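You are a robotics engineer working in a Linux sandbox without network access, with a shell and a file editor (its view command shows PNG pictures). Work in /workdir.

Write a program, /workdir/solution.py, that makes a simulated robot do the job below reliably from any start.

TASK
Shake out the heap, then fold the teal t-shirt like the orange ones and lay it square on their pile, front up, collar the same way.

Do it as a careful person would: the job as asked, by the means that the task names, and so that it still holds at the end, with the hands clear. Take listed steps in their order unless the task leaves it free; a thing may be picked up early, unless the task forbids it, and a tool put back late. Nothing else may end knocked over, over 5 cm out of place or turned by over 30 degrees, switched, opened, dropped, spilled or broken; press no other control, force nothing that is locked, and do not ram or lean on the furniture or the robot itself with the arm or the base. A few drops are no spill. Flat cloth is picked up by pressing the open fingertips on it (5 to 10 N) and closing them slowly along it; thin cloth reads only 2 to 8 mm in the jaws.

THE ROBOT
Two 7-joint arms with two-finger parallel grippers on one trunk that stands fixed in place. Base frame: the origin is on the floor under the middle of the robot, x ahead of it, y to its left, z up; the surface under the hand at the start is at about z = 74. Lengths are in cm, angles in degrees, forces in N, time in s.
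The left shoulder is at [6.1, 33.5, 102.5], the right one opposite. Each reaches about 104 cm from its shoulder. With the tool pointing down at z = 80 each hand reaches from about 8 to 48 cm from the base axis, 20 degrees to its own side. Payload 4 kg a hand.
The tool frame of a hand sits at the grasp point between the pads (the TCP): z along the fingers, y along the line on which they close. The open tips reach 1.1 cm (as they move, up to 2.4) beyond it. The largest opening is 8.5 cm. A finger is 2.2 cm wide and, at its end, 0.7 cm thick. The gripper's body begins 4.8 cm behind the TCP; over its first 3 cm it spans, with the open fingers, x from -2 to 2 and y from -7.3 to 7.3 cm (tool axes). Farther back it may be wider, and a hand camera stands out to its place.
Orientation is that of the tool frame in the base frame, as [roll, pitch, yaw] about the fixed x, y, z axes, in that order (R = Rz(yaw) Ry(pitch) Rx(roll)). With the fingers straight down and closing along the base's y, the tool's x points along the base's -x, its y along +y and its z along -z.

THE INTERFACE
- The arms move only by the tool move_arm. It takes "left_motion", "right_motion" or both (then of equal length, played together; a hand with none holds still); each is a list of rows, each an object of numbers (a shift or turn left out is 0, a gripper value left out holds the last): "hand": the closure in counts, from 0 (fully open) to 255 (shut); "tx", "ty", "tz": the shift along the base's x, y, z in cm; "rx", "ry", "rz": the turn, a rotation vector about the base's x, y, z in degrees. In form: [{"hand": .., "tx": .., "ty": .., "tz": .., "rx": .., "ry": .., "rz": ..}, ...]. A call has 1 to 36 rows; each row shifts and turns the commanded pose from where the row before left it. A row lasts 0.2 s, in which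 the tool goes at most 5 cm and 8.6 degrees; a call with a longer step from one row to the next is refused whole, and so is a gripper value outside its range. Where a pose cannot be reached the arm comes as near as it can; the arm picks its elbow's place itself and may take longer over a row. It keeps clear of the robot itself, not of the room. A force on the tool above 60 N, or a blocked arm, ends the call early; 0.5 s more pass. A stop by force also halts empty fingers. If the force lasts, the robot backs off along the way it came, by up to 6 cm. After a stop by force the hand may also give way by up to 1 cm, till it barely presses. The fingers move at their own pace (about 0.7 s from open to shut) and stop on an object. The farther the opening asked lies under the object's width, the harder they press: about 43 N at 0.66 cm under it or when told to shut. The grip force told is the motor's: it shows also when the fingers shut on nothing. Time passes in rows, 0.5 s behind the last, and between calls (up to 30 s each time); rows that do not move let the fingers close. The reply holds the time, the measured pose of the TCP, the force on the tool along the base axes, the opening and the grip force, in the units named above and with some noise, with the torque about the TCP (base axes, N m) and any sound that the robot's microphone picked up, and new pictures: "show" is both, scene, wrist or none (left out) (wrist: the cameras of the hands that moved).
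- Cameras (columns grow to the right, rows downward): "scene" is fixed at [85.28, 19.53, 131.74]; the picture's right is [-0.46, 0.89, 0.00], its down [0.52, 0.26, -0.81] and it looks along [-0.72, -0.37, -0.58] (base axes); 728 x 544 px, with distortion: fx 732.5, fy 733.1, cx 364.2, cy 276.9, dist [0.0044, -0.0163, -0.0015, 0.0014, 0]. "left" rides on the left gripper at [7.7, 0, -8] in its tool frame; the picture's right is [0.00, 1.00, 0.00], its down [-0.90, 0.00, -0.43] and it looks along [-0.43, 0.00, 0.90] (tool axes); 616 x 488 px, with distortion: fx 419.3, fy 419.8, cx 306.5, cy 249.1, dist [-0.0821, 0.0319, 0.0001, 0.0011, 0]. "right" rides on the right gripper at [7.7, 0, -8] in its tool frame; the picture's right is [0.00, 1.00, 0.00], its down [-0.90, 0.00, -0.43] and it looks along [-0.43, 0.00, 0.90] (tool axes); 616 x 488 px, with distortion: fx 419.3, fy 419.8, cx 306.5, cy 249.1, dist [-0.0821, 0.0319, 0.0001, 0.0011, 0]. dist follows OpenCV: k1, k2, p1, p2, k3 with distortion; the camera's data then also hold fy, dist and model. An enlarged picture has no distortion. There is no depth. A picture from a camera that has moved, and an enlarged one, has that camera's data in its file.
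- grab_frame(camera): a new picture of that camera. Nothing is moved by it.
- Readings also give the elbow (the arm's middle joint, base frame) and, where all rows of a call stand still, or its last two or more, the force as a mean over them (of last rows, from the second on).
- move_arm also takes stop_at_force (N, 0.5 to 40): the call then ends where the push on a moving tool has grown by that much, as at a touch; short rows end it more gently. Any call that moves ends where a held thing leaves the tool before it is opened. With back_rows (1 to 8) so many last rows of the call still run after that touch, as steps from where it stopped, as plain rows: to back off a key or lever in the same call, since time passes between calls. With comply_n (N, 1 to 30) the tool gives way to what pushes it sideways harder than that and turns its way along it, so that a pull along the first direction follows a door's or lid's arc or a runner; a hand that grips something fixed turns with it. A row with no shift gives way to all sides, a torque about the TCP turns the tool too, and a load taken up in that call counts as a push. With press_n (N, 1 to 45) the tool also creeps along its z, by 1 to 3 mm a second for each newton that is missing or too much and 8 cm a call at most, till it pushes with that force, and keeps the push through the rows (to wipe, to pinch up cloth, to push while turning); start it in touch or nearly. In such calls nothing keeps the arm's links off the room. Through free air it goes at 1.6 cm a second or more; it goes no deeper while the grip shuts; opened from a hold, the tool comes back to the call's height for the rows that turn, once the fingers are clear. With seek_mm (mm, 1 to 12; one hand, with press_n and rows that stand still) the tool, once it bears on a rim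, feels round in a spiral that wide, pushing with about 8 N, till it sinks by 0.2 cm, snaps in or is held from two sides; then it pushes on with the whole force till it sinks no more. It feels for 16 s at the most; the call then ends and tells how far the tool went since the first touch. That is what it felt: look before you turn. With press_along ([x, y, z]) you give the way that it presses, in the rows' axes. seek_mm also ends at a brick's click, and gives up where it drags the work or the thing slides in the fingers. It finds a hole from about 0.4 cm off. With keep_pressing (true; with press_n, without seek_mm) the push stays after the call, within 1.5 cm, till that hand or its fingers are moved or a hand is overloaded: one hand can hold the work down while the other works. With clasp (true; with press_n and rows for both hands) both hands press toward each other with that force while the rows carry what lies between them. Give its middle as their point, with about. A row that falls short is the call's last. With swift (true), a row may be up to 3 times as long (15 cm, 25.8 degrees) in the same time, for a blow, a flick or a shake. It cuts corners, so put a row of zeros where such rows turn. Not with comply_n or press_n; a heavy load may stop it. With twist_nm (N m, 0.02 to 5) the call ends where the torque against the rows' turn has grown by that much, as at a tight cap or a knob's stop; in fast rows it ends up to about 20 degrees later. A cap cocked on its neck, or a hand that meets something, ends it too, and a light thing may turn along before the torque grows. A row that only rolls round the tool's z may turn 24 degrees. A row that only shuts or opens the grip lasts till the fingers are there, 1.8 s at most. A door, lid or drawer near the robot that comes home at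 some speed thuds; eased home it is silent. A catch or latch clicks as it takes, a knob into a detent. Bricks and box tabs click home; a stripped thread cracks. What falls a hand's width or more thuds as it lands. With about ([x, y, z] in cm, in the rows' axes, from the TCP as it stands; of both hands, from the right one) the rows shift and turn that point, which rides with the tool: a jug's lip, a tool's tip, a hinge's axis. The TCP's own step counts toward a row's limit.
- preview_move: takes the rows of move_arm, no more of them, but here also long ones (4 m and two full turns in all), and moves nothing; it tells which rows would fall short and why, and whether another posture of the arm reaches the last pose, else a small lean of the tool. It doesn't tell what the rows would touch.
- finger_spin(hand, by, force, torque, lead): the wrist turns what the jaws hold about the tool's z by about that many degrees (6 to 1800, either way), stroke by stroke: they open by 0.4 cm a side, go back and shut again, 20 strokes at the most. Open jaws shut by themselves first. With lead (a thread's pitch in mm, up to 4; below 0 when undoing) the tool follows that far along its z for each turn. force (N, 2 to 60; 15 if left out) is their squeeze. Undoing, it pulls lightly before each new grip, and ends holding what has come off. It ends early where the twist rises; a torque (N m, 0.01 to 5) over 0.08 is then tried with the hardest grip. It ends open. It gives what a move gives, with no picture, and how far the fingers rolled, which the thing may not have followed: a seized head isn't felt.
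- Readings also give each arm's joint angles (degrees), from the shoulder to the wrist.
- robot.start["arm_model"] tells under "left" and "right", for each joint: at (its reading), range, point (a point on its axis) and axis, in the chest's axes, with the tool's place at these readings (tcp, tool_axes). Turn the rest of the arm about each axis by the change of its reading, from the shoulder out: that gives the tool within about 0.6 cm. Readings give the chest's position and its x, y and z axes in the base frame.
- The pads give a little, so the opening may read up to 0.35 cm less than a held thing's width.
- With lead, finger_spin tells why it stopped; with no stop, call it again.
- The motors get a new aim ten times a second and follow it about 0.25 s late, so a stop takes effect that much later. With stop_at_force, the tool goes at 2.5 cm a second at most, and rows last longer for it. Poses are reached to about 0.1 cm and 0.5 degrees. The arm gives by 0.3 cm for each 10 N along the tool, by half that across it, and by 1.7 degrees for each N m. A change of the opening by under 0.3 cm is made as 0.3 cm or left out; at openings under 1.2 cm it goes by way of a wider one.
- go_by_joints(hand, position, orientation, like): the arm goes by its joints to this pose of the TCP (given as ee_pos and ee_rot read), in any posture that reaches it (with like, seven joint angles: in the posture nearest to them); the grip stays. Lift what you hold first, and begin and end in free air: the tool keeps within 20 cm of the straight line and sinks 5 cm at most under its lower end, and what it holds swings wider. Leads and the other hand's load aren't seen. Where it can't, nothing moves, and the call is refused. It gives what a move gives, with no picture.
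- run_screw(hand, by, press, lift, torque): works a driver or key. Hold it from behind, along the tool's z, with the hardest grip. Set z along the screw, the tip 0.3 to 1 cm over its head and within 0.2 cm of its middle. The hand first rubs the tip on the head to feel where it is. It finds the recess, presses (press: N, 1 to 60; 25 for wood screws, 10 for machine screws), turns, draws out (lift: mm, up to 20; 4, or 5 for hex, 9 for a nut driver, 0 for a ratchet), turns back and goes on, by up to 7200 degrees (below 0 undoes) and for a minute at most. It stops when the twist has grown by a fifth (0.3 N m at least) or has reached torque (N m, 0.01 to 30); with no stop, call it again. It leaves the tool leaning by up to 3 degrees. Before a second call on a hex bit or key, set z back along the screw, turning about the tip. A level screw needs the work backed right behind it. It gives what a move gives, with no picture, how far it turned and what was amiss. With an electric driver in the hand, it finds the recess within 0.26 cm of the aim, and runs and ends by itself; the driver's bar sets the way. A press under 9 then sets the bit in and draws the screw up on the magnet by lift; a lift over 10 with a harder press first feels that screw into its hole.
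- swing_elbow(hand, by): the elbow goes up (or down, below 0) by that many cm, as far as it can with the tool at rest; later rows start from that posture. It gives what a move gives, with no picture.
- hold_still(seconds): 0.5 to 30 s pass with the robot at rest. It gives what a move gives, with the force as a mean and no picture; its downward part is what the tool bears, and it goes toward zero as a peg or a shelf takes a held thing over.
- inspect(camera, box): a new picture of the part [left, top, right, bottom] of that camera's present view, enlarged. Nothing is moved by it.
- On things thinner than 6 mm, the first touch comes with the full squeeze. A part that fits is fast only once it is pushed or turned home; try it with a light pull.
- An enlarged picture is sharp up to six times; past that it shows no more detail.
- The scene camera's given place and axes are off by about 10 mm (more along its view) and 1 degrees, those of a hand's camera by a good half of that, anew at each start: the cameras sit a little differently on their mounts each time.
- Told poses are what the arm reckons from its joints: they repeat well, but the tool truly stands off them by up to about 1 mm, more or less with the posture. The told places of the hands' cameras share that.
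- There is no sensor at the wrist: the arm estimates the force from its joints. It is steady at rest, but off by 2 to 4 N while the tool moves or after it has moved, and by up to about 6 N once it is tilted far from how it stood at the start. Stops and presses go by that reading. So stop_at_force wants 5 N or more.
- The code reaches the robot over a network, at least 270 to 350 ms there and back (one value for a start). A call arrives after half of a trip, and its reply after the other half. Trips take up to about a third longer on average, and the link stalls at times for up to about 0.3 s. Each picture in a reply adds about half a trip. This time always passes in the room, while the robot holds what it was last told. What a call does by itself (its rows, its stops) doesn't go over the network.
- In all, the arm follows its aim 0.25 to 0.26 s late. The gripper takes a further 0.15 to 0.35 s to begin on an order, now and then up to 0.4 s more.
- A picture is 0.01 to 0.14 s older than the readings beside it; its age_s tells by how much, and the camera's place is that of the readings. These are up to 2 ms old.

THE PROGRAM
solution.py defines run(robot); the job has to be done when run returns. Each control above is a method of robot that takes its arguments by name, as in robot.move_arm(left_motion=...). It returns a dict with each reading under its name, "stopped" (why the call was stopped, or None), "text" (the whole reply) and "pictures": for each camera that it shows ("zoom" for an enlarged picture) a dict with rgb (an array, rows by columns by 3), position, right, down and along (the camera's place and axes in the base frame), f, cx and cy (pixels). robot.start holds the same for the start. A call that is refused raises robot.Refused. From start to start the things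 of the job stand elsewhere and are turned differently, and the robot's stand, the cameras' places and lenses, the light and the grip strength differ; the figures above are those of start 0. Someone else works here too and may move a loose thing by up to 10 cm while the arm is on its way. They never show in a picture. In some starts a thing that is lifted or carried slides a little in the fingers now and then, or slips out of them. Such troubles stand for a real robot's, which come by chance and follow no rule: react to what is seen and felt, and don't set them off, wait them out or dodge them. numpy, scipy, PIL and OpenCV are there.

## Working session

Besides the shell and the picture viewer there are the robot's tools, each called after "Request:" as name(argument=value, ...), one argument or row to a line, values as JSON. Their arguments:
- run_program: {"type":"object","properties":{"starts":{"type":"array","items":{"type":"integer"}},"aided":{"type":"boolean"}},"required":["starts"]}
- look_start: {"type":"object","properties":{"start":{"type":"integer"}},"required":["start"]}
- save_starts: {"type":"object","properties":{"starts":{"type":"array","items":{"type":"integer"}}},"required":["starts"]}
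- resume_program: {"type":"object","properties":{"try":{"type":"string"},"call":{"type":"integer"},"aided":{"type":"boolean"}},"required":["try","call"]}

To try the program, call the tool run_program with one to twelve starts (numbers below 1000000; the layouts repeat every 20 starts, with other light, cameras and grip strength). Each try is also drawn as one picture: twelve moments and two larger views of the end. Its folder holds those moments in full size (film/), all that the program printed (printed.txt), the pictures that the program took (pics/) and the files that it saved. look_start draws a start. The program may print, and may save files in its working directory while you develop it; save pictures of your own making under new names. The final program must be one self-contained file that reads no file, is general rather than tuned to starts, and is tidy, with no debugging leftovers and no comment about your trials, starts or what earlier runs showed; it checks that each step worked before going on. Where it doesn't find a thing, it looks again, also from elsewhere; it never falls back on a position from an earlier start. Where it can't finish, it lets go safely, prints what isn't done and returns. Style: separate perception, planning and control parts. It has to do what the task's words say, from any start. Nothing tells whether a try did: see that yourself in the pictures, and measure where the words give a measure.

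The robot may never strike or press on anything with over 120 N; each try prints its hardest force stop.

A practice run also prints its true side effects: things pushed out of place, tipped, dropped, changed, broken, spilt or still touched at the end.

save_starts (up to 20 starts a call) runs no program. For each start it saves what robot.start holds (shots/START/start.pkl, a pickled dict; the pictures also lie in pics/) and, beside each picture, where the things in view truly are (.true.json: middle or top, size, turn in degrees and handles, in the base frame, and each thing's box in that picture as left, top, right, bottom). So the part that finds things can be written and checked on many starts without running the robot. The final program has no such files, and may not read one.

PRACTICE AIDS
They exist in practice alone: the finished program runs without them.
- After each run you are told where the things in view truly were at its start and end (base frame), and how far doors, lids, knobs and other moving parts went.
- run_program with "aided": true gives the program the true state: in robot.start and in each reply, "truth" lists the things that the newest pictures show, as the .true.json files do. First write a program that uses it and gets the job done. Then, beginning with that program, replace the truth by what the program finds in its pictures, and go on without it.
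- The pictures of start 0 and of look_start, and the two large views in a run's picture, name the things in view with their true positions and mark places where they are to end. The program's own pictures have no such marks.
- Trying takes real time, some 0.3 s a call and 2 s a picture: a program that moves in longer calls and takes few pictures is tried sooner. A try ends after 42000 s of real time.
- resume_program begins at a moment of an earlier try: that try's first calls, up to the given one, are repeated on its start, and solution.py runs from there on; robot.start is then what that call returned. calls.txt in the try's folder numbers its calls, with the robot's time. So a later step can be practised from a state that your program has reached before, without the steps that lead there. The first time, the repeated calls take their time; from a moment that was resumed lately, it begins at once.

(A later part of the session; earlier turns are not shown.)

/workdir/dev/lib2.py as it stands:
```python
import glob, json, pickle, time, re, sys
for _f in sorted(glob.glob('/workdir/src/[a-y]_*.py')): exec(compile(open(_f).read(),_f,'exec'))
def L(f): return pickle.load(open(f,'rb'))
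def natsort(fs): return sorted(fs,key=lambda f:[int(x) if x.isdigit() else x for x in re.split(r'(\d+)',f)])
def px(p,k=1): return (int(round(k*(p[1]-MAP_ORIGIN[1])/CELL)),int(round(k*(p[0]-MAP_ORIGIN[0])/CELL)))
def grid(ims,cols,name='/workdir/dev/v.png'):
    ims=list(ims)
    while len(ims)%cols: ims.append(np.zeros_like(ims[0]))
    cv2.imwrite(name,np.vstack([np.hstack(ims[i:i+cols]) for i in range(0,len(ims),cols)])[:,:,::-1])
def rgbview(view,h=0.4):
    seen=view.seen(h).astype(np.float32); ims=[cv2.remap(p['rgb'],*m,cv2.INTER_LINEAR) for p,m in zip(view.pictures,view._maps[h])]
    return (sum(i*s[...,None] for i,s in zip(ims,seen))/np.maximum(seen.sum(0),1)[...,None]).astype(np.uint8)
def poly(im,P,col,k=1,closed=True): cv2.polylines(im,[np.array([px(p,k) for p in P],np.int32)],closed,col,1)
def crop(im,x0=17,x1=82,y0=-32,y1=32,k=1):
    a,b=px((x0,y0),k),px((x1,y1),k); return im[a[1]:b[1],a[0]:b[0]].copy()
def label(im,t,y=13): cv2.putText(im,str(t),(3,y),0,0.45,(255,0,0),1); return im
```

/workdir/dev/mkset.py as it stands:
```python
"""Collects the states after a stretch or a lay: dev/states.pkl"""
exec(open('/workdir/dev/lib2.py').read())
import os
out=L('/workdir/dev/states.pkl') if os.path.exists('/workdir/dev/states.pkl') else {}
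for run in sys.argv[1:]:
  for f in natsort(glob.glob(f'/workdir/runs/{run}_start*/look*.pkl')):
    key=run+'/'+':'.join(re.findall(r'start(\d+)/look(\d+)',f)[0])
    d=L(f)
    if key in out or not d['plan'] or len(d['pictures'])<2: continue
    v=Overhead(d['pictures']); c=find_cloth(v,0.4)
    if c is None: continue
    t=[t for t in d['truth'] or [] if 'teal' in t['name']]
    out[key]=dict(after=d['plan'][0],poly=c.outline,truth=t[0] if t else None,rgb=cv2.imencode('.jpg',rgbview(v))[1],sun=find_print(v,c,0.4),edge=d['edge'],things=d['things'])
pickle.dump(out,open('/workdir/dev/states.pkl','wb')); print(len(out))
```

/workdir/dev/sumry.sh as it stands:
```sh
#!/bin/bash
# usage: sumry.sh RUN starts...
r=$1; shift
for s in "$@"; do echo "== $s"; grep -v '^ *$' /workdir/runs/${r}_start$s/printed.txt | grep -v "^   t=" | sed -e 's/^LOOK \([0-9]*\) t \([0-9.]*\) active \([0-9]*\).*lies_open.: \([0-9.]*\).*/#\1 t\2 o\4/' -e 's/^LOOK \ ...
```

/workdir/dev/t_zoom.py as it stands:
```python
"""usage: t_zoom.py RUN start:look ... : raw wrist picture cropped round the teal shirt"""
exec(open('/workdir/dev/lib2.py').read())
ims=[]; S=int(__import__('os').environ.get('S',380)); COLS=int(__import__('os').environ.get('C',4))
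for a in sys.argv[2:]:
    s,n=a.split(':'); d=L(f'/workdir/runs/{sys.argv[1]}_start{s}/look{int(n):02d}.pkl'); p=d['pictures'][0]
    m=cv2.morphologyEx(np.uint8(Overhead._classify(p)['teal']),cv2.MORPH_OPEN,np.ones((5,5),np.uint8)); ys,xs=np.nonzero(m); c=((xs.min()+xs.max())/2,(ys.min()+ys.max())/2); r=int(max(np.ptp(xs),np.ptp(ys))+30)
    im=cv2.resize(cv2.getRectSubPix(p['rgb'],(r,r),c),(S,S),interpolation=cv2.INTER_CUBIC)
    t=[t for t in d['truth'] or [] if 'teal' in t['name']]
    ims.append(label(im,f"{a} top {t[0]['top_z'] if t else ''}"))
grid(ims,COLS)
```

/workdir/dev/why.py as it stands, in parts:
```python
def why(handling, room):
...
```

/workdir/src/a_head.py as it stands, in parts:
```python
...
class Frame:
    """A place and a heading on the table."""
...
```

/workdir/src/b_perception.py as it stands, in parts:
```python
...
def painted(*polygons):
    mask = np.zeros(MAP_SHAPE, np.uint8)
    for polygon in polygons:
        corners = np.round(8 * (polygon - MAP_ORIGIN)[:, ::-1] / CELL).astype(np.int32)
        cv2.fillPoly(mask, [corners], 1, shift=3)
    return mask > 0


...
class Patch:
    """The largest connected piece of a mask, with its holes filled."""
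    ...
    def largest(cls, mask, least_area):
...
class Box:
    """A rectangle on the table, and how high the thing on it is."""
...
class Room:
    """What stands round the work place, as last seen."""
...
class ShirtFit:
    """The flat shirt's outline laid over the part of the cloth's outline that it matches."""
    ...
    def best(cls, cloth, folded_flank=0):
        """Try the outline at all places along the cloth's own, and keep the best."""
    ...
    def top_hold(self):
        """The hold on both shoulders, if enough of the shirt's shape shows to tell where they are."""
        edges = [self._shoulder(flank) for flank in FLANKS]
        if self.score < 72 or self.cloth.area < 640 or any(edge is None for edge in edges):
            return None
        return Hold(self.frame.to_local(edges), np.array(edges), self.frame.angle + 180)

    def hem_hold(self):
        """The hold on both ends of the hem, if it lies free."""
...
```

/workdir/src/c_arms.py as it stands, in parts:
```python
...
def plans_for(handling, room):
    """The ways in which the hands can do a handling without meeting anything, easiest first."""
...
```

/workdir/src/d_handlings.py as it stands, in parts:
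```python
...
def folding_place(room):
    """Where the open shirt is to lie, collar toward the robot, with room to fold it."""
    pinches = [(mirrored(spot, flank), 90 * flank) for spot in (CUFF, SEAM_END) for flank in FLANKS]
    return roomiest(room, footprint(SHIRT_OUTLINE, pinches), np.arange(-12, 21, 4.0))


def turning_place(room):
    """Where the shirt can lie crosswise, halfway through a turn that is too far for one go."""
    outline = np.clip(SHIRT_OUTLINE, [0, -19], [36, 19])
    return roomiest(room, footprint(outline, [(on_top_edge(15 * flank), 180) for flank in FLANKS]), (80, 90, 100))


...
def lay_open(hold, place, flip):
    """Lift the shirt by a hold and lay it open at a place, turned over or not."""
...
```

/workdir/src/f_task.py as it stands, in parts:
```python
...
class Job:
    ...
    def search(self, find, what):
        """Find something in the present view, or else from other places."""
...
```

Request:
run_program(
  starts=[1,2,3,4,5,13],
  aided=true,
)

```text
start 1: the program ran to its end; ended at 593 s after 179 calls; force stops 0; side effects: none; picture: runs/015_start1/film.png
truly, at the start (base frame, cm): teal t-shirt middle [43.5, 1.3, 77.4], its own corners (two of the hem, then the upper outer ends) [[44.2, 5.7, 74.1], [46.2, 0.7, 74.2], [44.5, -10.2, 74.1], [37.7, 5.3, 74.1]], the middle of its top edge [43.4, -1.6, 79.7], 19% lying open; folded orange t-shirt middle [36.2, 37.2, 78.0], turned -85.0 degrees; laundry tub middle [56.7, -35.9, 78.2], turned -88.0 degrees; folded orange t-shirt middle [36.7, 37.8, 75.9], turned -88.0 degrees; laundry board middle [36.7, 37.7, 74.4], turned -87.0 degrees
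truly, at the end (base frame, cm): teal t-shirt middle [45.2, -0.6, 75.2], its own corners (two of the hem, then the upper outer ends) [[49.5, 3.3, 74.2], [44.2, 19.7, 74.1], [65.9, 7.8, 74.7], [28.9, -18.1, 75.6]], the middle of its top edge [52.4, -14.6, 74.2], 55% lying open

start 2: the program ran to its end; ended at 585 s after 179 calls; force stops 0; side effects: none; picture: runs/015_start2/film.png
truly, at the start (base frame, cm): teal t-shirt middle [53.8, -4.1, 77.2], its own corners (two of the hem, then the upper outer ends) [[45.9, -4.5, 74.1], [53.1, -3.7, 74.1], [58.7, -13.9, 74.1], [48.3, 3.6, 74.1]], the middle of its top edge [62.2, -6.3, 74.5], 21% lying open; folded orange t-shirt middle [51.0, 30.9, 78.0], turned -97.0 degrees; laundry tub middle [67.3, -38.4, 78.2], turned -91.0 degrees; folded orange t-shirt middle [51.6, 31.4, 75.9], turned -99.0 degrees; laundry board middle [51.5, 31.3, 74.4], turned -98.0 degrees
truly, at the end (base frame, cm): teal t-shirt middle [51.7, -6.6, 74.5], its own corners (two of the hem, then the upper outer ends) [[73.2, 9.3, 74.6], [72.9, -20.1, 74.4], [43.6, -24.1, 74.1], [42.4, 13.2, 74.9]], the middle of its top edge [32.2, -6.6, 74.3], 93% lying open

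start 3: the program ran to its end; ended at 418 s after 124 calls; force stops 0; side effects: none; picture: runs/015_start3/film.png
truly, at the start (base frame, cm): teal t-shirt middle [48.8, -4.1, 77.2], its own corners (two of the hem, then the upper outer ends) [[40.9, -4.5, 74.1], [48.1, -3.7, 74.1], [53.7, -13.9, 74.1], [43.3, 3.6, 74.1]], the middle of its top edge [57.2, -6.3, 74.5], 21% lying open; laundry tub middle [66.2, -37.6, 78.2], turned -68.0 degrees; folded orange t-shirt middle [41.2, 30.6, 78.0], turned -93.0 degrees; folded orange t-shirt middle [41.8, 31.2, 75.9], turned -96.0 degrees; laundry board middle [41.8, 31.0, 74.4], turned -95.0 degrees
truly, at the end (base frame, cm): teal t-shirt middle [41.9, 30.8, 80.3], its own corners (two of the hem, then the upper outer ends) [[52.3, 37.8, 79.4], [48.6, 21.5, 79.9], [46.4, 27.5, 79.6], [42.7, 33.9, 79.6]], the middle of its top edge [53.2, 29.8, 78.5], 30% lying open; folded orange t-shirt middle [41.2, 30.6, 78.0], turned -93.0 degrees; folded orange t-shirt middle [41.8, 31.2, 75.9], turned -96.0 degrees; laundry board middle [41.8, 31.0, 74.4], turned -95.0 degrees

start 4: the program ran to its end; ended at 370 s after 115 calls; force stops 0; side effects: none; picture: runs/015_start4/film.png
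truly, at the start (base frame, cm): teal t-shirt middle [48.5, -1.3, 77.4], its own corners (two of the hem, then the upper outer ends) [[47.8, -5.7, 74.1], [45.8, -0.7, 74.2], [47.5, 10.3, 74.1], [54.3, -5.2, 74.1]], the middle of its top edge [48.6, 1.6, 79.7], 18% lying open; folded orange t-shirt middle [45.9, 36.0, 78.0], turned -115.0 degrees; folded orange t-shirt middle [46.7, 36.3, 75.9], turned -117.0 degrees; laundry board middle [46.6, 36.2, 74.4], turned -116.0 degrees; laundry tub middle [65.4, -33.8, 78.2], turned -100.0 degrees
truly, at the end (base frame, cm): teal t-shirt middle [45.6, 36.0, 80.3], its own corners (two of the hem, then the upper outer ends) [[56.1, 38.2, 80.5], [49.0, 26.2, 80.6], [45.4, 31.6, 79.5], [48.1, 38.5, 80.2]], the middle of its top edge [56.4, 31.2, 79.0], 30% lying open; folded orange t-shirt middle [45.9, 36.0, 78.0], turned -115.0 degrees; folded orange t-shirt middle [46.7, 36.3, 75.9], turned -117.0 degrees; laundry board middle [46.6, 36.2, 74.4], turned -116.0 degrees

start 5: the program ran to its end; ended at 565 s after 175 calls; force stops 0; side effects: none; picture: runs/015_start5/film.png
truly, at the start (base frame, cm): teal t-shirt middle [43.2, -0.9, 77.2], its own corners (two of the hem, then the upper outer ends) [[51.1, -0.4, 74.1], [43.9, -1.3, 74.1], [38.3, 8.9, 74.1], [48.7, -8.6, 74.1]], the middle of its top edge [34.8, 1.3, 74.5], 21% lying open; laundry tub middle [62.4, -35.1, 78.2], turned -78.0 degrees; folded orange t-shirt middle [41.7, 37.3, 78.0], turned -71.0 degrees; folded orange t-shirt middle [42.0, 38.1, 75.9], turned -74.0 degrees; laundry board middle [42.1, 37.9, 74.4], turned -72.0 degrees
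truly, at the end (base frame, cm): teal t-shirt middle [51.9, 1.9, 75.4], its own corners (two of the hem, then the upper outer ends) [[29.1, -11.8, 76.0], [46.4, -8.3, 74.2], [68.0, 6.4, 74.1], [49.1, 2.2, 74.1]], the middle of its top edge [62.3, 15.7, 74.5], 38% lying open

start 13: the program ran to its end; ended at 416 s after 130 calls; force stops 0; side effects: none; picture: runs/015_start13/film.png
truly, at the start (base frame, cm): teal t-shirt middle [43.5, 1.3, 77.4], its own corners (two of the hem, then the upper outer ends) [[44.2, 5.7, 74.1], [46.2, 0.7, 74.2], [44.4, -10.3, 74.1], [37.7, 5.3, 74.1]], the middle of its top edge [43.4, -1.6, 79.7], 19% lying open; laundry tub middle [58.5, -33.7, 78.2], turned -77.0 degrees; folded orange t-shirt middle [41.3, 36.6, 78.0], turned -85.0 degrees; folded orange t-shirt middle [41.8, 37.3, 75.9], turned -87.0 degrees; laundry board middle [41.8, 37.1, 74.4], turned -86.0 degrees
truly, at the end (base frame, cm): teal t-shirt middle [41.0, 37.5, 80.5], its own corners (two of the hem, then the upper outer ends) [[49.8, 46.1, 80.2], [49.3, 31.9, 79.8], [43.1, 36.9, 80.2], [40.8, 43.6, 80.0]], the middle of its top edge [52.6, 38.1, 79.0], 29% lying open; folded orange t-shirt middle [41.3, 36.6, 78.0], turned -85.0 degrees; folded orange t-shirt middle [41.8, 37.3, 75.9], turned -87.0 degrees; laundry board middle [41.8, 37.1, 74.4], turned -86.0 degrees
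```

```bash
cd /workdir && dev/sumry.sh 015 1 2 5
```

```text
== 1
#1 t33.4 o0.19
#2 t40.0 o0.19 DO shake out ok
#3 t72.2 o0.36 DO stretch ok
#4 t102.5 o0.62    fit sc91 at [ 42.5 -23.6] a93.0 body 0.27 extra 7 up False DO lay open ok
#5 t135.1 o0.81    fit sc114 at [27.9 -4.4] a25.0 body 0.58 extra 6 up False DO lay open ok
#6 t166.8 o0.79    fit sc114 at [28.5  2.6] a-8.3 body 0.55 extra 3 up False STEP open_lays False DO shake out ok
#7 t197.3 o0.43 DO stretch ok
#8 t225.8 o0.64    fit sc125 at [46.8  8.1] a-143.5 body 0.45 extra 3 up False DO lay open ok
#9 t263.9 o0.87    fit sc130 at [ 47.3 -16.5] a99.5 body 0.53 extra 7 up False STEP open_lays False DO shake out ok
#10 t299.6 o0.36 DO stretch ok
#11 t333.2 o0.51    fit sc79 at [44.7 -7.4] a178.7 body 0.28 extra 63 up False DO lay open ok
#12 t361.0 o0.45    fit sc77 at [25.7  3.4] a8.5 body 0.48 extra 15 up False STEP open_lays False DO shake out ok
#13 t393.0 o0.43 DO stretch ok
#14 t423.9 o0.4    fit sc67 at [37.7 -4.5] a-177.4 body 0.24 extra 47 up False STEP open_lays False DO shake out ok
#15 t455.8 o0.45 STEP stretches False    fit sc70 at [51.7  7.3] a-87.9 body 0.18 extra 28 up False STEP open_lays False DO shake out ok
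#16 t489.3 o0.41 DO stretch ok
#17 t520.4 o0.48    fit sc92 at [31.9 16.4] a-120.7 body 0.36 extra 33 up False STEP open_lays False DO shake out ok
#18 t553.0 o0.41 DO stretch ok
#19 t586.2 o0.55    fit sc102 at [ 52.9 -15.6] a125.4 body 0.31 extra 7 up False STEP open_lays False Not done: dev time limit 

== 2
#1 t33.8 o0.21
#2 t38.3 o0.21 DO shake out ok
#3 t75.0 o0.45 DO stretch ok
#4 t105.2 o0.52    fit sc100 at [ 48.5 -24.6] a135.2 body 0.34 extra 7 up False DO lay open ok
#5 t136.1 o0.81    fit sc123 at [ 56.3 -23.5] a99.7 body 0.70 extra 3 up False DO lay open ok
#6 t163.5 o0.79    fit sc127 at [33.1 -2.6] a-0.8 body 0.72 extra 11 up False DO lay open ok
#7 t194.3 o0.91    fit sc190 at [30.6 -6.5] a-0.3 body 0.99 extra 14 up False    edges [17.9 19.1 21.3 20.7 16.4 16.2 16.2 16.  15.9 16.1 15.9] [17.9 18.9 19.2 20.  16.2 16.  16.  16.  16.  15.9 15.5] DO fold a flank ok
#8 t215.1 o0.69    fit sc121 at [31.3 -5.5] a-0.0 body 0.94 extra 7 up False    edges [9.5 9.3 9.1 8.7 8.5 8.3 7.9 7.1 6.7 5.9 6.7] [18.2 19.3 19.5 20.2 16.3 16.1 15.9 15.9 15.7 15.6 15.3] STEP second_flank_folds False DO shake out ok
#9 t247.8 o0.57 DO stretch ok
#10 t279.4 o0.49    fit sc94 at [42.4 13.6] a-112.2 body 0.38 extra 16 up True DO lay open ok
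#11 t311.7 o0.77    fit sc110 at [32.5 -5.8] a-1.4 body 0.68 extra 3 up False DO lay open ok
#12 t338.2 o0.9    fit sc178 at [30.5 -6.5] a-1.0 body 0.96 extra 1 up False    edges [16.6 18.4 18.7 18.5 15.4 15.7 15.5 15.8 15.7 15.7 16. ] [18.3 20.6 21.9 21.3 16.  15.8 15.7 15.6 15.4 15.3 14.5] DO fold a flank ok
#13 t362.8 o0.71    fit sc128 at [31.1 -5.5] a-1.4 body 0.94 extra 6 up False    edges [9.3 9.6 9.5 9.4 9.5 9.1 8.8 8.1 7.  5.7 5.4] [18.9 21.2 22.5 21.9 16.2 16.1 16.  15.9 15.6 15.3 14.7] STEP second_flank_folds False DO shake out ok
#14 t397.0 o0.58 DO stretch ok
#15 t427.7 o0.49    fit sc90 at [40.2 12.8] a-108.3 body 0.34 extra 9 up False DO lay open ok
#16 t458.7 o0.74    fit sc127 at [34.1 -6.7] a3.9 body 0.56 extra 4 up True DO lay open ok
#17 t489.7 o0.8    fit sc122 at [31.1 -8.7] a2.6 body 0.68 extra 6 up True DO lay open ok
#18 t520.2 o0.75    fit sc100 at [ 50.5 -22.8] a88.4 body 0.41 extra 6 up False DO lay open ok
#19 t547.9 o0.78    fit sc118 at [33.  -7.1] a-2.5 body 0.71 extra 2 up False DO lay open ok
#20 t580.4 o0.93    fit sc191 at [30.6 -6.8] a0.3 body 0.98 extra 10 up False    edges [18.1 21.  21.5 19.8 15.7 15.8 15.7 15.7 15.6 15.6 16. ] [18.4 20.1 21.7 21.7 16.1 15.9 15.9 15.8 15.5 15.2 15.1] Not done: dev time limit 

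== 5
#1 t33.7 o0.21
#2 t38.3 o0.21 DO shake out ok
#3 t74.9 o0.39 DO stretch ok
#4 t104.7 o0.61    fit sc98 at [20.9  6.4] a-33.0 body 0.65 extra 10 up False STEP open_lays False DO shake out ok
#5 t138.1 o0.41 DO stretch ok
#6 t166.5 o0.52    fit sc79 at [31.7 21.7] a-75.3 body 0.48 extra 3 up False STEP open_lays False DO shake out ok
#7 t198.6 o0.36 DO stretch ok
#8 t227.0 o0.57    fit sc94 at [40.3 22.3] a-85.3 body 0.55 extra 2 up False STEP open_lays False DO shake out ok
#9 t258.3 o0.34 DO stretch ok
#10 t289.9 o0.74    fit sc126 at [24.3  3.8] a-19.3 body 0.68 extra 6 up False DO lay open ok
#11 t319.2 o0.91    fit sc175 at [26.8 -0.6] a-0.8 body 0.92 extra 9 up False    edges [17.3 18.6 19.4 19.8 15.9 16.  16.  16.1 15.9 15.9 15.4] [18.3 18.9 20.5 20.7 16.3 15.9 15.8 15.8 15.5 15.5 14.6] DO fold a flank ok
#12 t341.2 o0.71    fit sc121 at [27.4  0.4] a-2.5 body 0.94 extra 7 up False    edges [9.2 9.2 9.  8.7 9.  8.8 8.6 8.5 7.6 8.3 9.3] [18.3 19.2 20.8 21.2 16.4 16.1 15.9 16.  15.8 15.7 14.9] DO fold a flank ok
#13 t367.9 o0.51    strip [28.2 -0.3] -2.1 len 42.7 off -0.8 hem 1.5 [17.8 18.  17.8 17.9 18.  18.4 18.3 18.2 17.2 17.7 17.8] DO fold in half ok
#14 t393.0 o0.27    packet [39.3 -1. ] 176.5 [21.9 18.7] fill 0.94
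#15 t400.4 o0.27 DO carry to the pile ok
#16 t425.0 o0.31
#17 t430.2 o0.31 FINAL False turn 3.6 size [23.1 20.8] over [ 1.3  1.9 -0.2 -0.2] fill 0.87 DO shake out ok
#18 t464.6 o0.33 DO stretch ok
#19 t499.2 o0.48    fit sc73 at [ 41.8 -19.4] a109.9 body 0.30 extra 56 up False DO lay open ok
#20 t527.5 o0.47    fit sc75 at [42.7 32.7] a-73.6 body 0.54 extra 36 up False STEP open_lays False DO shake out ok
#21 t558.4 o0.38 Not done: dev time limit 
```

```bash
cd /workdir && dev/sumry.sh 015 3 4 13
```

```text
== 3
#1 t32.6 o0.21
#2 t39.3 o0.21 DO shake out ok
#3 t71.0 o0.41 DO stretch ok
#4 t103.4 o0.48    fit sc84 at [ 44.6 -23.1] a137.5 body 0.29 extra 14 up False DO lay open ok
#5 t134.6 o0.74    fit sc128 at [ 54.8 -25.8] a111.5 body 0.72 extra 8 up False STEP open_lays False DO shake out ok
#6 t171.7 o0.42 DO stretch ok
#7 t203.3 o0.63    fit sc121 at [49.7  3. ] a-136.4 body 0.46 extra 8 up False DO lay open ok
#8 t238.6 o0.88    fit sc148 at [ 48.  -23.1] a102.9 body 0.68 extra 10 up False DO lay open ok
#9 t268.2 o0.85    fit sc140 at [29.  -7.3] a14.6 body 0.72 extra 10 up False DO lay open ok
#10 t298.7 o0.93    fit sc187 at [ 27.6 -10.4] a17.6 body 1.00 extra 22 up False    edges [17.7 19.8 21.8 20.9 16.4 16.4 16.2 16.2 16.1 16.  15.7] [18.1 19.5 18.9 18.7 16.1 16.  15.9 15.9 15.9 15.9 15.9] DO fold a flank ok
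#11 t322.3 o0.73    fit sc124 at [27.5 -9.7] a18.0 body 1.00 extra 12 up False    edges [9.6 9.6 9.5 9.2 9.4 9.3 9.2 9.2 9.1 8.8 8.4] [18.5 19.9 19.6 19.2 16.1 16.  15.9 15.9 15.9 15.7 15.7] DO fold a flank ok
#12 t349.2 o0.51    strip [28.3 -9.7] 18.1 len 43.2 off -0.4 hem 0.8 [19.  18.8 18.6 18.2 18.3 18.1 17.8 17.5 16.8 15.8 15.4] DO fold in half ok
#13 t377.7 o0.27    packet [37.8 -6.5] -167.7 [20.9 19.7] fill 0.92
#14 t384.6 o0.27 DO carry to the pile ok
#15 t410.4 o0.3
#16 t417.4 o0.3 FINAL True turn 1.0 size [22.4 21.4] over [ 1.   1.2 -1.4  1.4] fill 0.89 

== 4
#1 t33.3 o0.18
#2 t38.1 o0.18 DO shake out ok
#3 t71.0 o0.29 DO stretch ok
#4 t100.7 o0.43    fit sc65 at [ 37.7 -17.8] a119.7 body 0.25 extra 5 up False STEP open_lays False DO shake out ok
#5 t131.8 o0.45 DO stretch ok
#6 t164.5 o0.65    fit sc123 at [50.6  9.8] a-139.3 body 0.41 extra 6 up False DO lay open ok
#7 t197.3 o0.89    fit sc143 at [ 45.2 -17.4] a91.5 body 0.66 extra 11 up False DO lay open ok
#8 t224.4 o0.86    fit sc140 at [28.  -1.2] a3.0 body 0.72 extra 4 up False DO lay open ok
#9 t256.1 o0.92    fit sc185 at [26.1 -3.6] a5.5 body 1.00 extra 15 up False    edges [17.7 19.1 18.8 19.8 16.2 16.3 16.1 16.1 16.1 16.1 15.8] [18.5 18.8 18.4 18.7 16.1 16.  16.  15.9 15.7 15.7 15.4] DO fold a flank ok
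#10 t276.4 o0.72    fit sc121 at [26.  -2.2] a4.6 body 1.00 extra 13 up False    edges [8.4 8.4 8.3 8.3 8.5 8.7 9.  9.1 9.  9.2 9. ] [18.7 19.3 19.  19.  16.1 16.2 16.  15.9 15.8 15.6 15.3] DO fold a flank ok
#11 t306.3 o0.52    strip [27.  -3.4] 4.9 len 42.8 off 0.3 hem 1.0 [17.9 17.8 17.7 17.8 17.9 18.1 18.  17.9 17.8 17.3 16.5] DO fold in half ok
#12 t329.0 o0.27    packet [39.  -2.7] -173.9 [21.5 19.1] fill 0.94
#13 t336.2 o0.27 DO carry to the pile ok
#14 t361.5 o0.3
#15 t369.3 o0.3 FINAL True turn -1.3 size [22.2 20.9] over [ 0.4  1.  -0.9  1. ] fill 0.89 

== 13
#1 t33.8 o0.19
#2 t37.2 o0.19 DO shake out ok
#3 t68.9 o0.37 DO stretch ok
#4 t98.5 o0.38    fit sc56 at [42.9  0.9] a-149.2 body 0.25 extra 5 up False STEP open_lays False DO shake out ok
#5 t130.9 o0.41 DO stretch ok
#6 t160.4 o0.66    fit sc130 at [ 44.5 -19.7] a135.4 body 0.44 extra 5 up False DO lay open ok
#7 t191.3 o0.86    fit sc147 at [ 48.9 -17. ] a96.8 body 0.71 extra 1 up True DO lay open ok
#8 t220.8 o0.77    fit sc106 at [27.8 -1.5] a18.6 body 0.56 extra 6 up False DO lay open ok
#9 t251.6 o0.86    fit sc138 at [27.9 -4.5] a20.2 body 0.88 extra 8 up False DO lay open ok
#10 t279.6 o0.9    fit sc163 at [28.4 -1.3] a16.1 body 0.88 extra 5 up False DO lay open ok
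#11 t308.8 o0.91    fit sc176 at [27.9 -5.3] a21.5 body 0.98 extra 9 up False    edges [16.6 18.3 19.1 19.5 15.8 15.9 16.  16.  15.9 15.8 16. ] [18.1 19.  19.2 19.5 15.7 15.7 15.8 15.9 15.6 15.7 15.4] DO fold a flank ok
#12 t329.8 o0.73    fit sc119 at [27.7 -4.2] a21.4 body 1.00 extra 9 up False    edges [9.1 8.9 8.6 8.6 8.9 9.  9.2 9.4 9.5 9.4 9.2] [18.8 19.8 20.1 20.1 16.1 16.1 16.1 16.  15.8 15.7 15.5] DO fold a flank ok
#13 t352.4 o0.53    strip [29.2 -5.2] 23.1 len 42.3 off 0.4 hem 0.9 [19.7 19.5 19.  18.8 19.1 18.9 18.6 18.3 17.1 16.5 15.8] DO fold in half ok
#14 t379.0 o0.28    packet [39.9 -0.7] -156.0 [21.5 20. ] fill 0.91
#15 t383.7 o0.28 DO carry to the pile ok
#16 t408.5 o0.29
#17 t415.3 o0.29 FINAL True turn 5.3 size [22.8 19.6] over [ 0.5  1.5 -1.1  0.4] fill 0.92 
```

```bash
cd /workdir && K=0.72 C=6 python dev/looks.py 015 1:2-19 5:2-13 && cp dev/v.png dev/v1.png && K=0.72 C=6 python dev/looks.py 015 2:2-20 3:4-10 5:17-20
```

```text
(no output)
```

View /workdir/dev/v1.png

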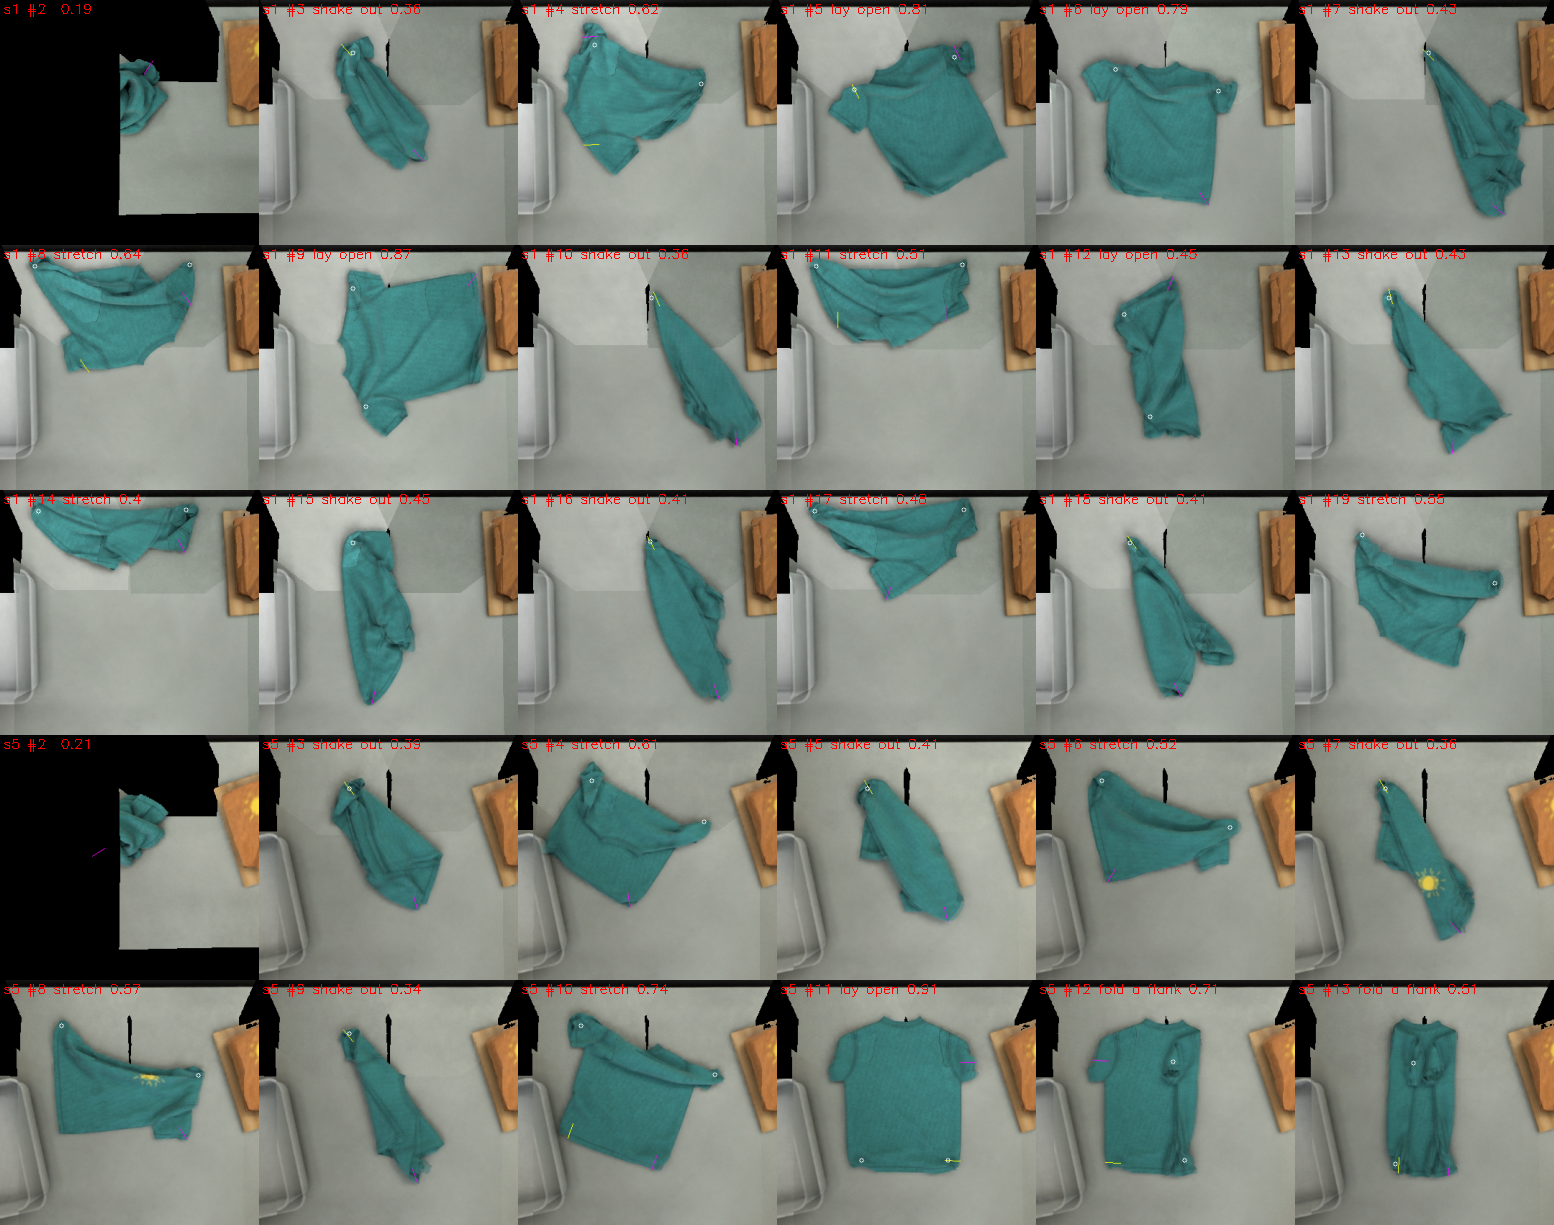

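View /workdir/dev/v.png

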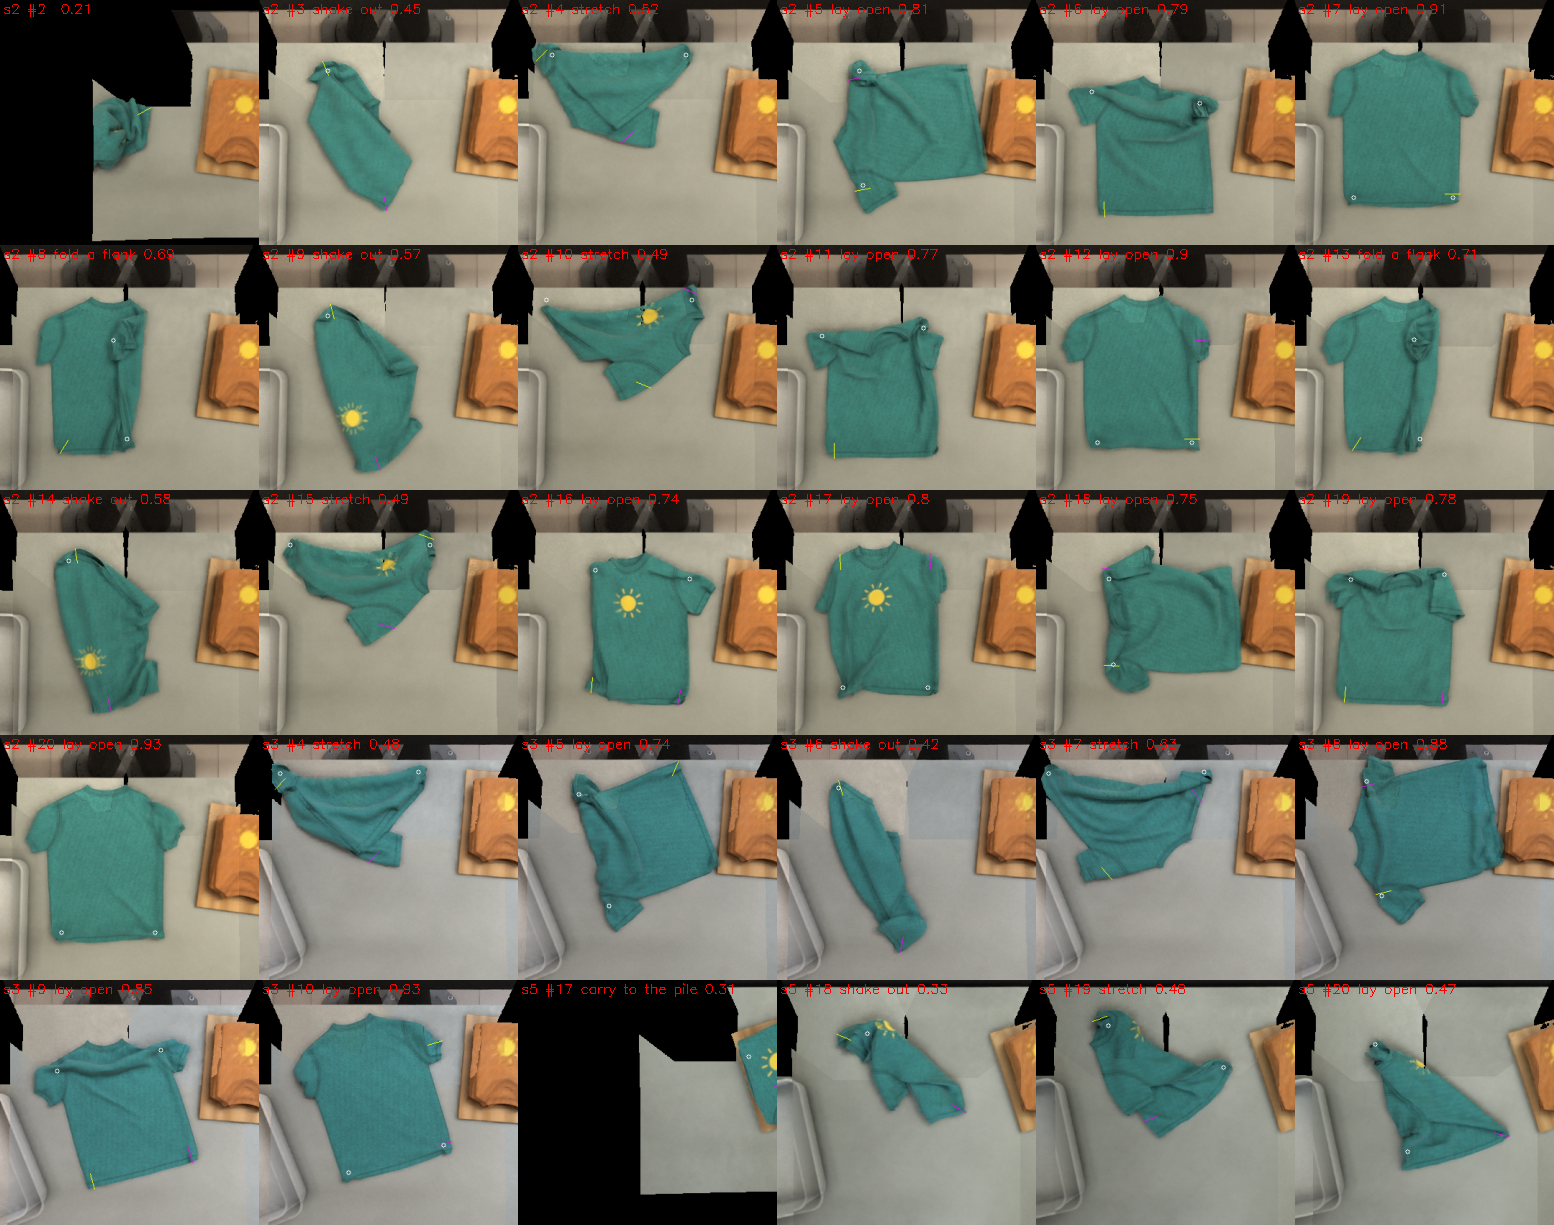

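```bash
cd /workdir && python dev/mkset.py 015 && cat dev/why.py && cat > dev/t_lays.py <<'EOF'
"""usage: t_lays.py regex : which lays have plans in stored states"""
exec(open('/workdir/dev/lib2.py').read()); exec(open('/workdir/dev/why.py').read())
S=L('/workdir/dev/states.pkl')
for key,s in S.items():
    if not re.search(sys.argv[1],key+' '+s['after']): continue
    room=Room(); room.table_edge=s['edge']; room.things={k:Box(Frame(o,a),z,h) for k,(o,a,z,h) in s['things'].items()}
    c=Patch.largest(painted(s['poly']),10); fit=ShirtFit.best(c); top,hem=fit.top_hold(),fit.hem_hold(); up=s['sun'] is not None
    place,aside=folding_place(room),turning_place(room)
    print(key,s['after'],f'area {c.area:.0f} sc {fit.score:.0f} a {fit.frame.angle:.0f} up {up}','top',top and top.edges.round().tolist(),'hem',hem and hem.edges.round().tolist(),'place',place.origin.round(),place.angle,'aside',aside.origin.round(),aside.angle)
    for n,h in (('top',top),('hem',hem)):
        for m,p in (('place',place),('aside',aside)):
            for flip in (up,not up):
                if h:
                    H=lay_open(h,p,flip); ok=next(plans_for(H,room),None) is not None; print('    ',n,m,flip,ok,'turn',round(H.tracks[0,-1,3]-H.tracks[0,0,3]))
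                    if not ok and len(sys.argv)>2 and flip==up and m=='place': why(H,room)
EOF
python dev/t_lays.py '015/(1:06|1:09|1:19|1:17|3:05|5:04|5:06|5:08)' why
```

```text
161
def why(handling, room):
    for sides in permutations(SIDES, len(handling.tracks)):
        if len(sides)==2:
            apart = unit((handling.tracks[0] - handling.tracks[1])[:, :2]) * OUTWARD[sides[0]]
            if apart[:,1].min() < -0.45: print('   ',sides,'cross',apart[:,1].min().round(2)); continue
        for side,track in zip(sides,handling.tracks):
            res=[]
            for camera, tipping in product((-90, 90), (0, 20)):
                tipped = track + [[0, 0, 0, 0, *(tipping * direction(across + camera))] for across in track[:, 3]]
                poses=[reaching(side,p,i==0) for i,p in enumerate(tipped)]
                if any(p is None for p in poses): res.append(f'unreach{[i for i,p in enumerate(poses) if p is None]}'); continue
                poses=np.array(poses); ln=abs(poses[0,4:]@direction(track[0,3]))
                bearings = np.array([heading(pose[:3] - SHOULDERS[side]) for pose in poses])
                w = OUTWARD[side] * (track[:, 3] + camera - bearings); w -= 360 * round((w.min() + w.max()) / 720); r=np.clip(w,*WRIST_ROLL)
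                poses[:, 3] = bearings + OUTWARD[side] * r
                res.append(f"ln{ln:.0f} roll{w.min():.0f}..{w.max():.0f} {'ok' if keeps_clear(poses,handling,room) else 'HIT'}")
            print('   ',side,track[0,:2].round().tolist(),res)
015/1:06 lay open area 1174 sc 114 a -8 up False top [[40.0, 16.0], [35.0, -13.0]] hem [[73.0, 10.0], [70.0, -13.0]] place [ 33. -11.] -12.0 aside [49. -7.] 100
     top place False False turn -4
    left [42.0, 16.0] ['ln0 roll106..116 ok', 'ln0 roll106..117 ok', 'ln0 roll-74..-64 ok', 'ln0 roll-74..-64 ok']
    right [36.0, -14.0] ['ln0 roll-79..-48 HIT', 'ln0 roll-80..-49 HIT', 'ln0 roll101..132 HIT', 'ln0 roll102..133 HIT']
    ('right', 'left') cross -0.98
     top place True False turn -180
     top aside False False turn 108
     top aside True False turn -68
     hem place False False turn -3
    left [72.0, 11.0] ['ln0 roll-81..-54 HIT', 'ln0 roll-82..-54 HIT', 'ln0 roll99..126 HIT', 'ln1 roll99..127 HIT']
    right [68.0, -13.0] ['ln0 roll106..131 HIT', 'ln1 roll107..132 HIT', 'ln0 roll-74..-49 HIT', 'ln0 roll-75..-50 HIT']
    ('right', 'left') cross -0.99
     hem place True False turn 177
     hem aside False False turn 109
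     hem aside True False turn -71
015/1:09 lay open area 1297 sc 130 a 100 up False top [[31.0, -11.0], [61.0, -8.0]] hem [[26.0, 24.0], [53.0, 25.0]] place [ 31. -11.] -12.0 aside [49. -7.] 100
     top place False False turn -112
    left [31.0, -10.0] ['ln0 roll107..249 HIT', 'ln0 roll107..249 HIT', 'ln0 roll-73..69 HIT', 'ln0 roll-74..70 ok']
    right [61.0, -6.0] ['ln0 roll-163..-66 HIT', 'ln1 roll-163..-67 HIT', 'ln0 roll17..114 HIT', 'ln0 roll17..116 HIT']
    ('right', 'left') cross -0.97
     top place True False turn 74
     top aside False False turn 0
     top aside True False turn -174
     hem place False False turn -104
    left [26.0, 23.0] ['ln0 roll-71..31 HIT', 'ln3 roll-72..32 HIT', 'ln0 roll109..211 HIT', 'ln0 roll109..210 HIT']
    right [53.0, 24.0] ['ln2 roll48..128 HIT', 'ln0 roll48..129 ok', 'ln2 roll-132..-52 ok', 'ln3 roll-132..-53 ok']
    ('right', 'left') cross -0.98
     hem place True False turn 76
     hem aside False False turn 8
     hem aside True False turn -172
015/1:17 stretch area 697 sc 91 a -120 up False top None hem None place [28. -4.] 20.0 aside [ 49. -18.] 100
015/1:19 stretch area 800 sc 102 a 126 up False top [[37.0, -19.0], [64.0, 0.0]] hem None place [ 33. -11.] -12.0 aside [49. -7.] 100
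     top place False False turn -138
    ('left', 'right') cross -0.6
    ('right', 'left') cross -0.98
     top place True False turn 40
     top aside False False turn -26
     top aside True False turn 152
015/3:05 lay open area 1107 sc 128 a 111 up False top None hem [[26.0, 9.0], [52.0, 19.0]] place [28. -9.] 16.0 aside [ 49. -24.] 100
     hem place False False turn -95
    left [26.0, 7.0] ['ln0 roll-57..73 ok', 'ln0 roll-58..74 ok', 'ln0 roll-237..-107 ok', 'ln0 roll-237..-108 ok']
    right [52.0, 18.0] ['ln0 roll27..99 HIT', 'ln0 roll27..100 HIT', 'ln0 roll-153..-81 HIT', 'ln0 roll-153..-82 HIT']
    ('right', 'left') cross -0.96
     hem place True False turn 85
     hem aside False False turn -11
     hem aside True False turn 169
015/5:04 stretch area 890 sc 98 a -33 up False top None hem [[64.0, -7.0], [50.0, -27.0]] place [27. -1.] 0.0 aside [ 49. -19.] 100
     hem place False False turn 34
    left [63.0, -6.0] ['ln0 roll-89..-40 ok', 'ln0 roll-90..-41 ok', 'ln0 roll91..140 ok', 'ln0 roll91..141 ok']
    right [49.0, -26.0] ['ln0 roll108..137 HIT', 'ln0 roll109..138 HIT', 'ln0 roll-72..-43 HIT', 'ln0 roll-73..-44 HIT']
    ('right', 'left') cross -1.0
     hem place True False turn -146
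     hem aside False False turn 134
     hem aside True False turn -46
015/5:06 stretch area 757 sc 79 a 80 up False top None hem None place [27. -1.] 0.0 aside [ 49. -19.] 100
015/5:08 stretch area 843 sc 94 a -86 up False top None hem None place [27. -1.] 0.0 aside [ 49. -19.] 100
```

```bash
cd /workdir && python dev/t_zoom.py 015 2:7 2:8 2:12 2:13 3:12 3:13 3:16 4:15 5:13 5:14 5:17 13:17 && grep -v '^ *$' runs/015_start2/printed.txt | grep -A8 "DO fold a flank" | cut -c1-330
```

```text
DO fold a flank {'left': ([43.4, 12.3, 76.2, -0.3, 20.0, -0.1], [43.3, -4.6, 78.0, -0.3, 20.1, 14.9]), 'right': ([70.8, 7.6, 76.2, -0.3, 20.0, -0.1], [70.8, -0.9, 78.0, -0.3, 20.1, 14.9])}
   t=202.3 real=2037 n=22 {} None | l [43.5, 12.3, 76.9] F[-0.6, 0.9, 0.0] w3.65 g0.7 q7=-76.3 el[22, 13, 136] | r [71.0, 7.6, 76.9] F[-0.1, -0.1, 1.4] w3.6 g0.1 q7=-42.1 el[37, -9, 118] |
   t=205.1 real=2126 n=3 {'press_n': 7.0} None | l [43.7, 11.9, 76.9] F[0.7, -3.1, 7.9] w0.29 g37.6 q7=-76.0 el[23, 13, 136] | r [71.2, 7.7, 76.8] F[-1.8, -1.6, 6.8] w0.32 g37.3 q7=-42.0 el[37, -9, 118] |
   t=207.7 real=2206 n=9 {'show': 'scene'} None | l [43.1, -4.3, 77.5] F[-2.6, 0.7, -1.6] w0.29 g37.8 q7=-77.6 el[21, 4, 129] | r [70.6, -1.0, 77.5] F[0.0, 1.7, 0.4] w0.32 g37.1 q7=-27.4 el[40, -22, 125] |
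   t=209.4 real=2253 n=1 {} None | l [43.2, -4.3, 77.5] F[-1.7, -0.6, -4.7] w2.96 g0.1 q7=-77.6 el[21, 4, 129] | r [70.6, -0.9, 77.4] F[1.8, 2.7, 1.2] w3.01 g0.1 q7=-27.4 el[40, -22, 125] |
   t=211.6 real=2285 n=6 {} None | l [43.4, -7.6, 90.0] F[-1.1, -2.7, -2.0] w2.96 g0.1 q7=-70.7 el[19, 8, 134] | r [70.8, -3.9, 90.0] F[-0.5, 1.2, 0.7] w3.01 g0.1 q7=-24.5 el[36, -26, 132] |
STEP first_flank_folds True
   t=215.1 real=2293 n=13 {'show': 'wrist'} None | l [47.0, 15.0, 126.0] F[-0.2, -0.8, -3.4] w8.51 g0.1 q7=-29.9 el[9, 31, 144] | r [46.9, -15.0, 125.9] F[0.5, 0.7, 1.8] w8.51 g0.1 q7=-32.3 el[9, -32, 144] |
LOOK 8 t 215.1 active 144 {'centre': [52.3, -8.3, 74.8], 'corners': [[38.1, -23.6, 74.9], [74.8, -20.0, 74.3], [72.7, 1.5, 74.5], [34.9, 3.5, 75.9]], 'top_z': 77.8, 'own_corners': [[72.6, -0.6, 76.0], [74.8, -20.0, 74.3], [44.1, -21.4, 74.1], [44.7, -1.0, 75.7]], 'lies_open': 0.69, 'neck': [32.9, -5.5, 74.2]}
--
DO fold a flank {'left': ([43.5, 10.4, 76.2, -1.0, 20.0, -0.3], [43.3, -3.1, 78.0, -1.0, 20.3, 14.7]), 'right': ([70.8, 7.3, 76.2, -1.0, 20.0, -0.3], [70.7, -1.4, 78.0, -1.0, 20.3, 14.7])}
   t=345.6 real=3705 n=22 {} None | l [43.6, 10.3, 76.9] F[0.0, 0.4, 0.2] w3.65 g0.7 q7=-75.8 el[23, 13, 136] | r [70.8, 7.2, 76.8] F[-0.2, 0.7, 1.9] w3.65 g0.1 q7=-45.7 el[37, -10, 119] |
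   t=351.8 real=3837 n=3 {'press_n': 7.0} None | l [43.8, 10.2, 76.9] F[-0.5, -2.4, 7.6] w0.64 g5.1 q7=-75.7 el[23, 13, 136] | r [71.2, 7.2, 76.8] F[-2.4, -0.3, 6.6] w0.45 g4.5 q7=-45.1 el[38, -10, 118] |
   t=354.8 real=3912 n=7 {'show': 'scene'} None | l [43.2, -2.8, 77.5] F[-2.6, -0.8, -1.2] w0.35 g37.7 q7=-74.1 el[20, 4, 130] | r [70.6, -1.5, 77.5] F[-1.6, 1.2, 3.1] w0.29 g38.5 q7=-31.6 el[40, -23, 125] |
   t=357.4 real=3975 n=1 {} None | l [43.1, -2.9, 77.5] F[-1.8, -1.5, -4.0] w2.96 g0.1 q7=-74.1 el[20, 4, 130] | r [70.5, -1.4, 77.4] F[0.2, 0.2, 3.1] w3.01 g0.0 q7=-31.6 el[40, -23, 125] |
   t=359.4 real=4014 n=6 {} None | l [43.3, -6.0, 90.0] F[-1.1, -0.2, -2.9] w2.96 g0.0 q7=-67.5 el[17, 8, 135] | r [70.6, -4.4, 90.0] F[-2.0, 1.4, 1.1] w3.01 g0.1 q7=-27.5 el[36, -27, 132] |
STEP first_flank_folds True
   t=362.8 real=4022 n=13 {'show': 'wrist'} None | l [47.1, 15.0, 126.1] F[-0.6, -0.8, -2.5] w8.51 g0.0 q7=-29.2 el[9, 31, 144] | r [47.1, -15.1, 125.9] F[0.1, -1.3, 0.1] w8.51 g0.1 q7=-32.6 el[10, -33, 144] |
LOOK 13 t 362.8 active 264 {'centre': [52.2, -9.0, 74.7], 'corners': [[34.7, 3.4, 76.1], [38.6, -25.3, 74.9], [73.5, -20.3, 74.3], [72.3, -0.8, 74.2]], 'top_z': 78.5, 'own_corners': [[73.8, -2.3, 75.7], [72.9, -19.9, 74.7], [43.2, -25.3, 74.1], [44.3, -3.3, 75.0]], 'lies_open': 0.71, 'neck': [32.9, -5.9, 74.3]}
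```

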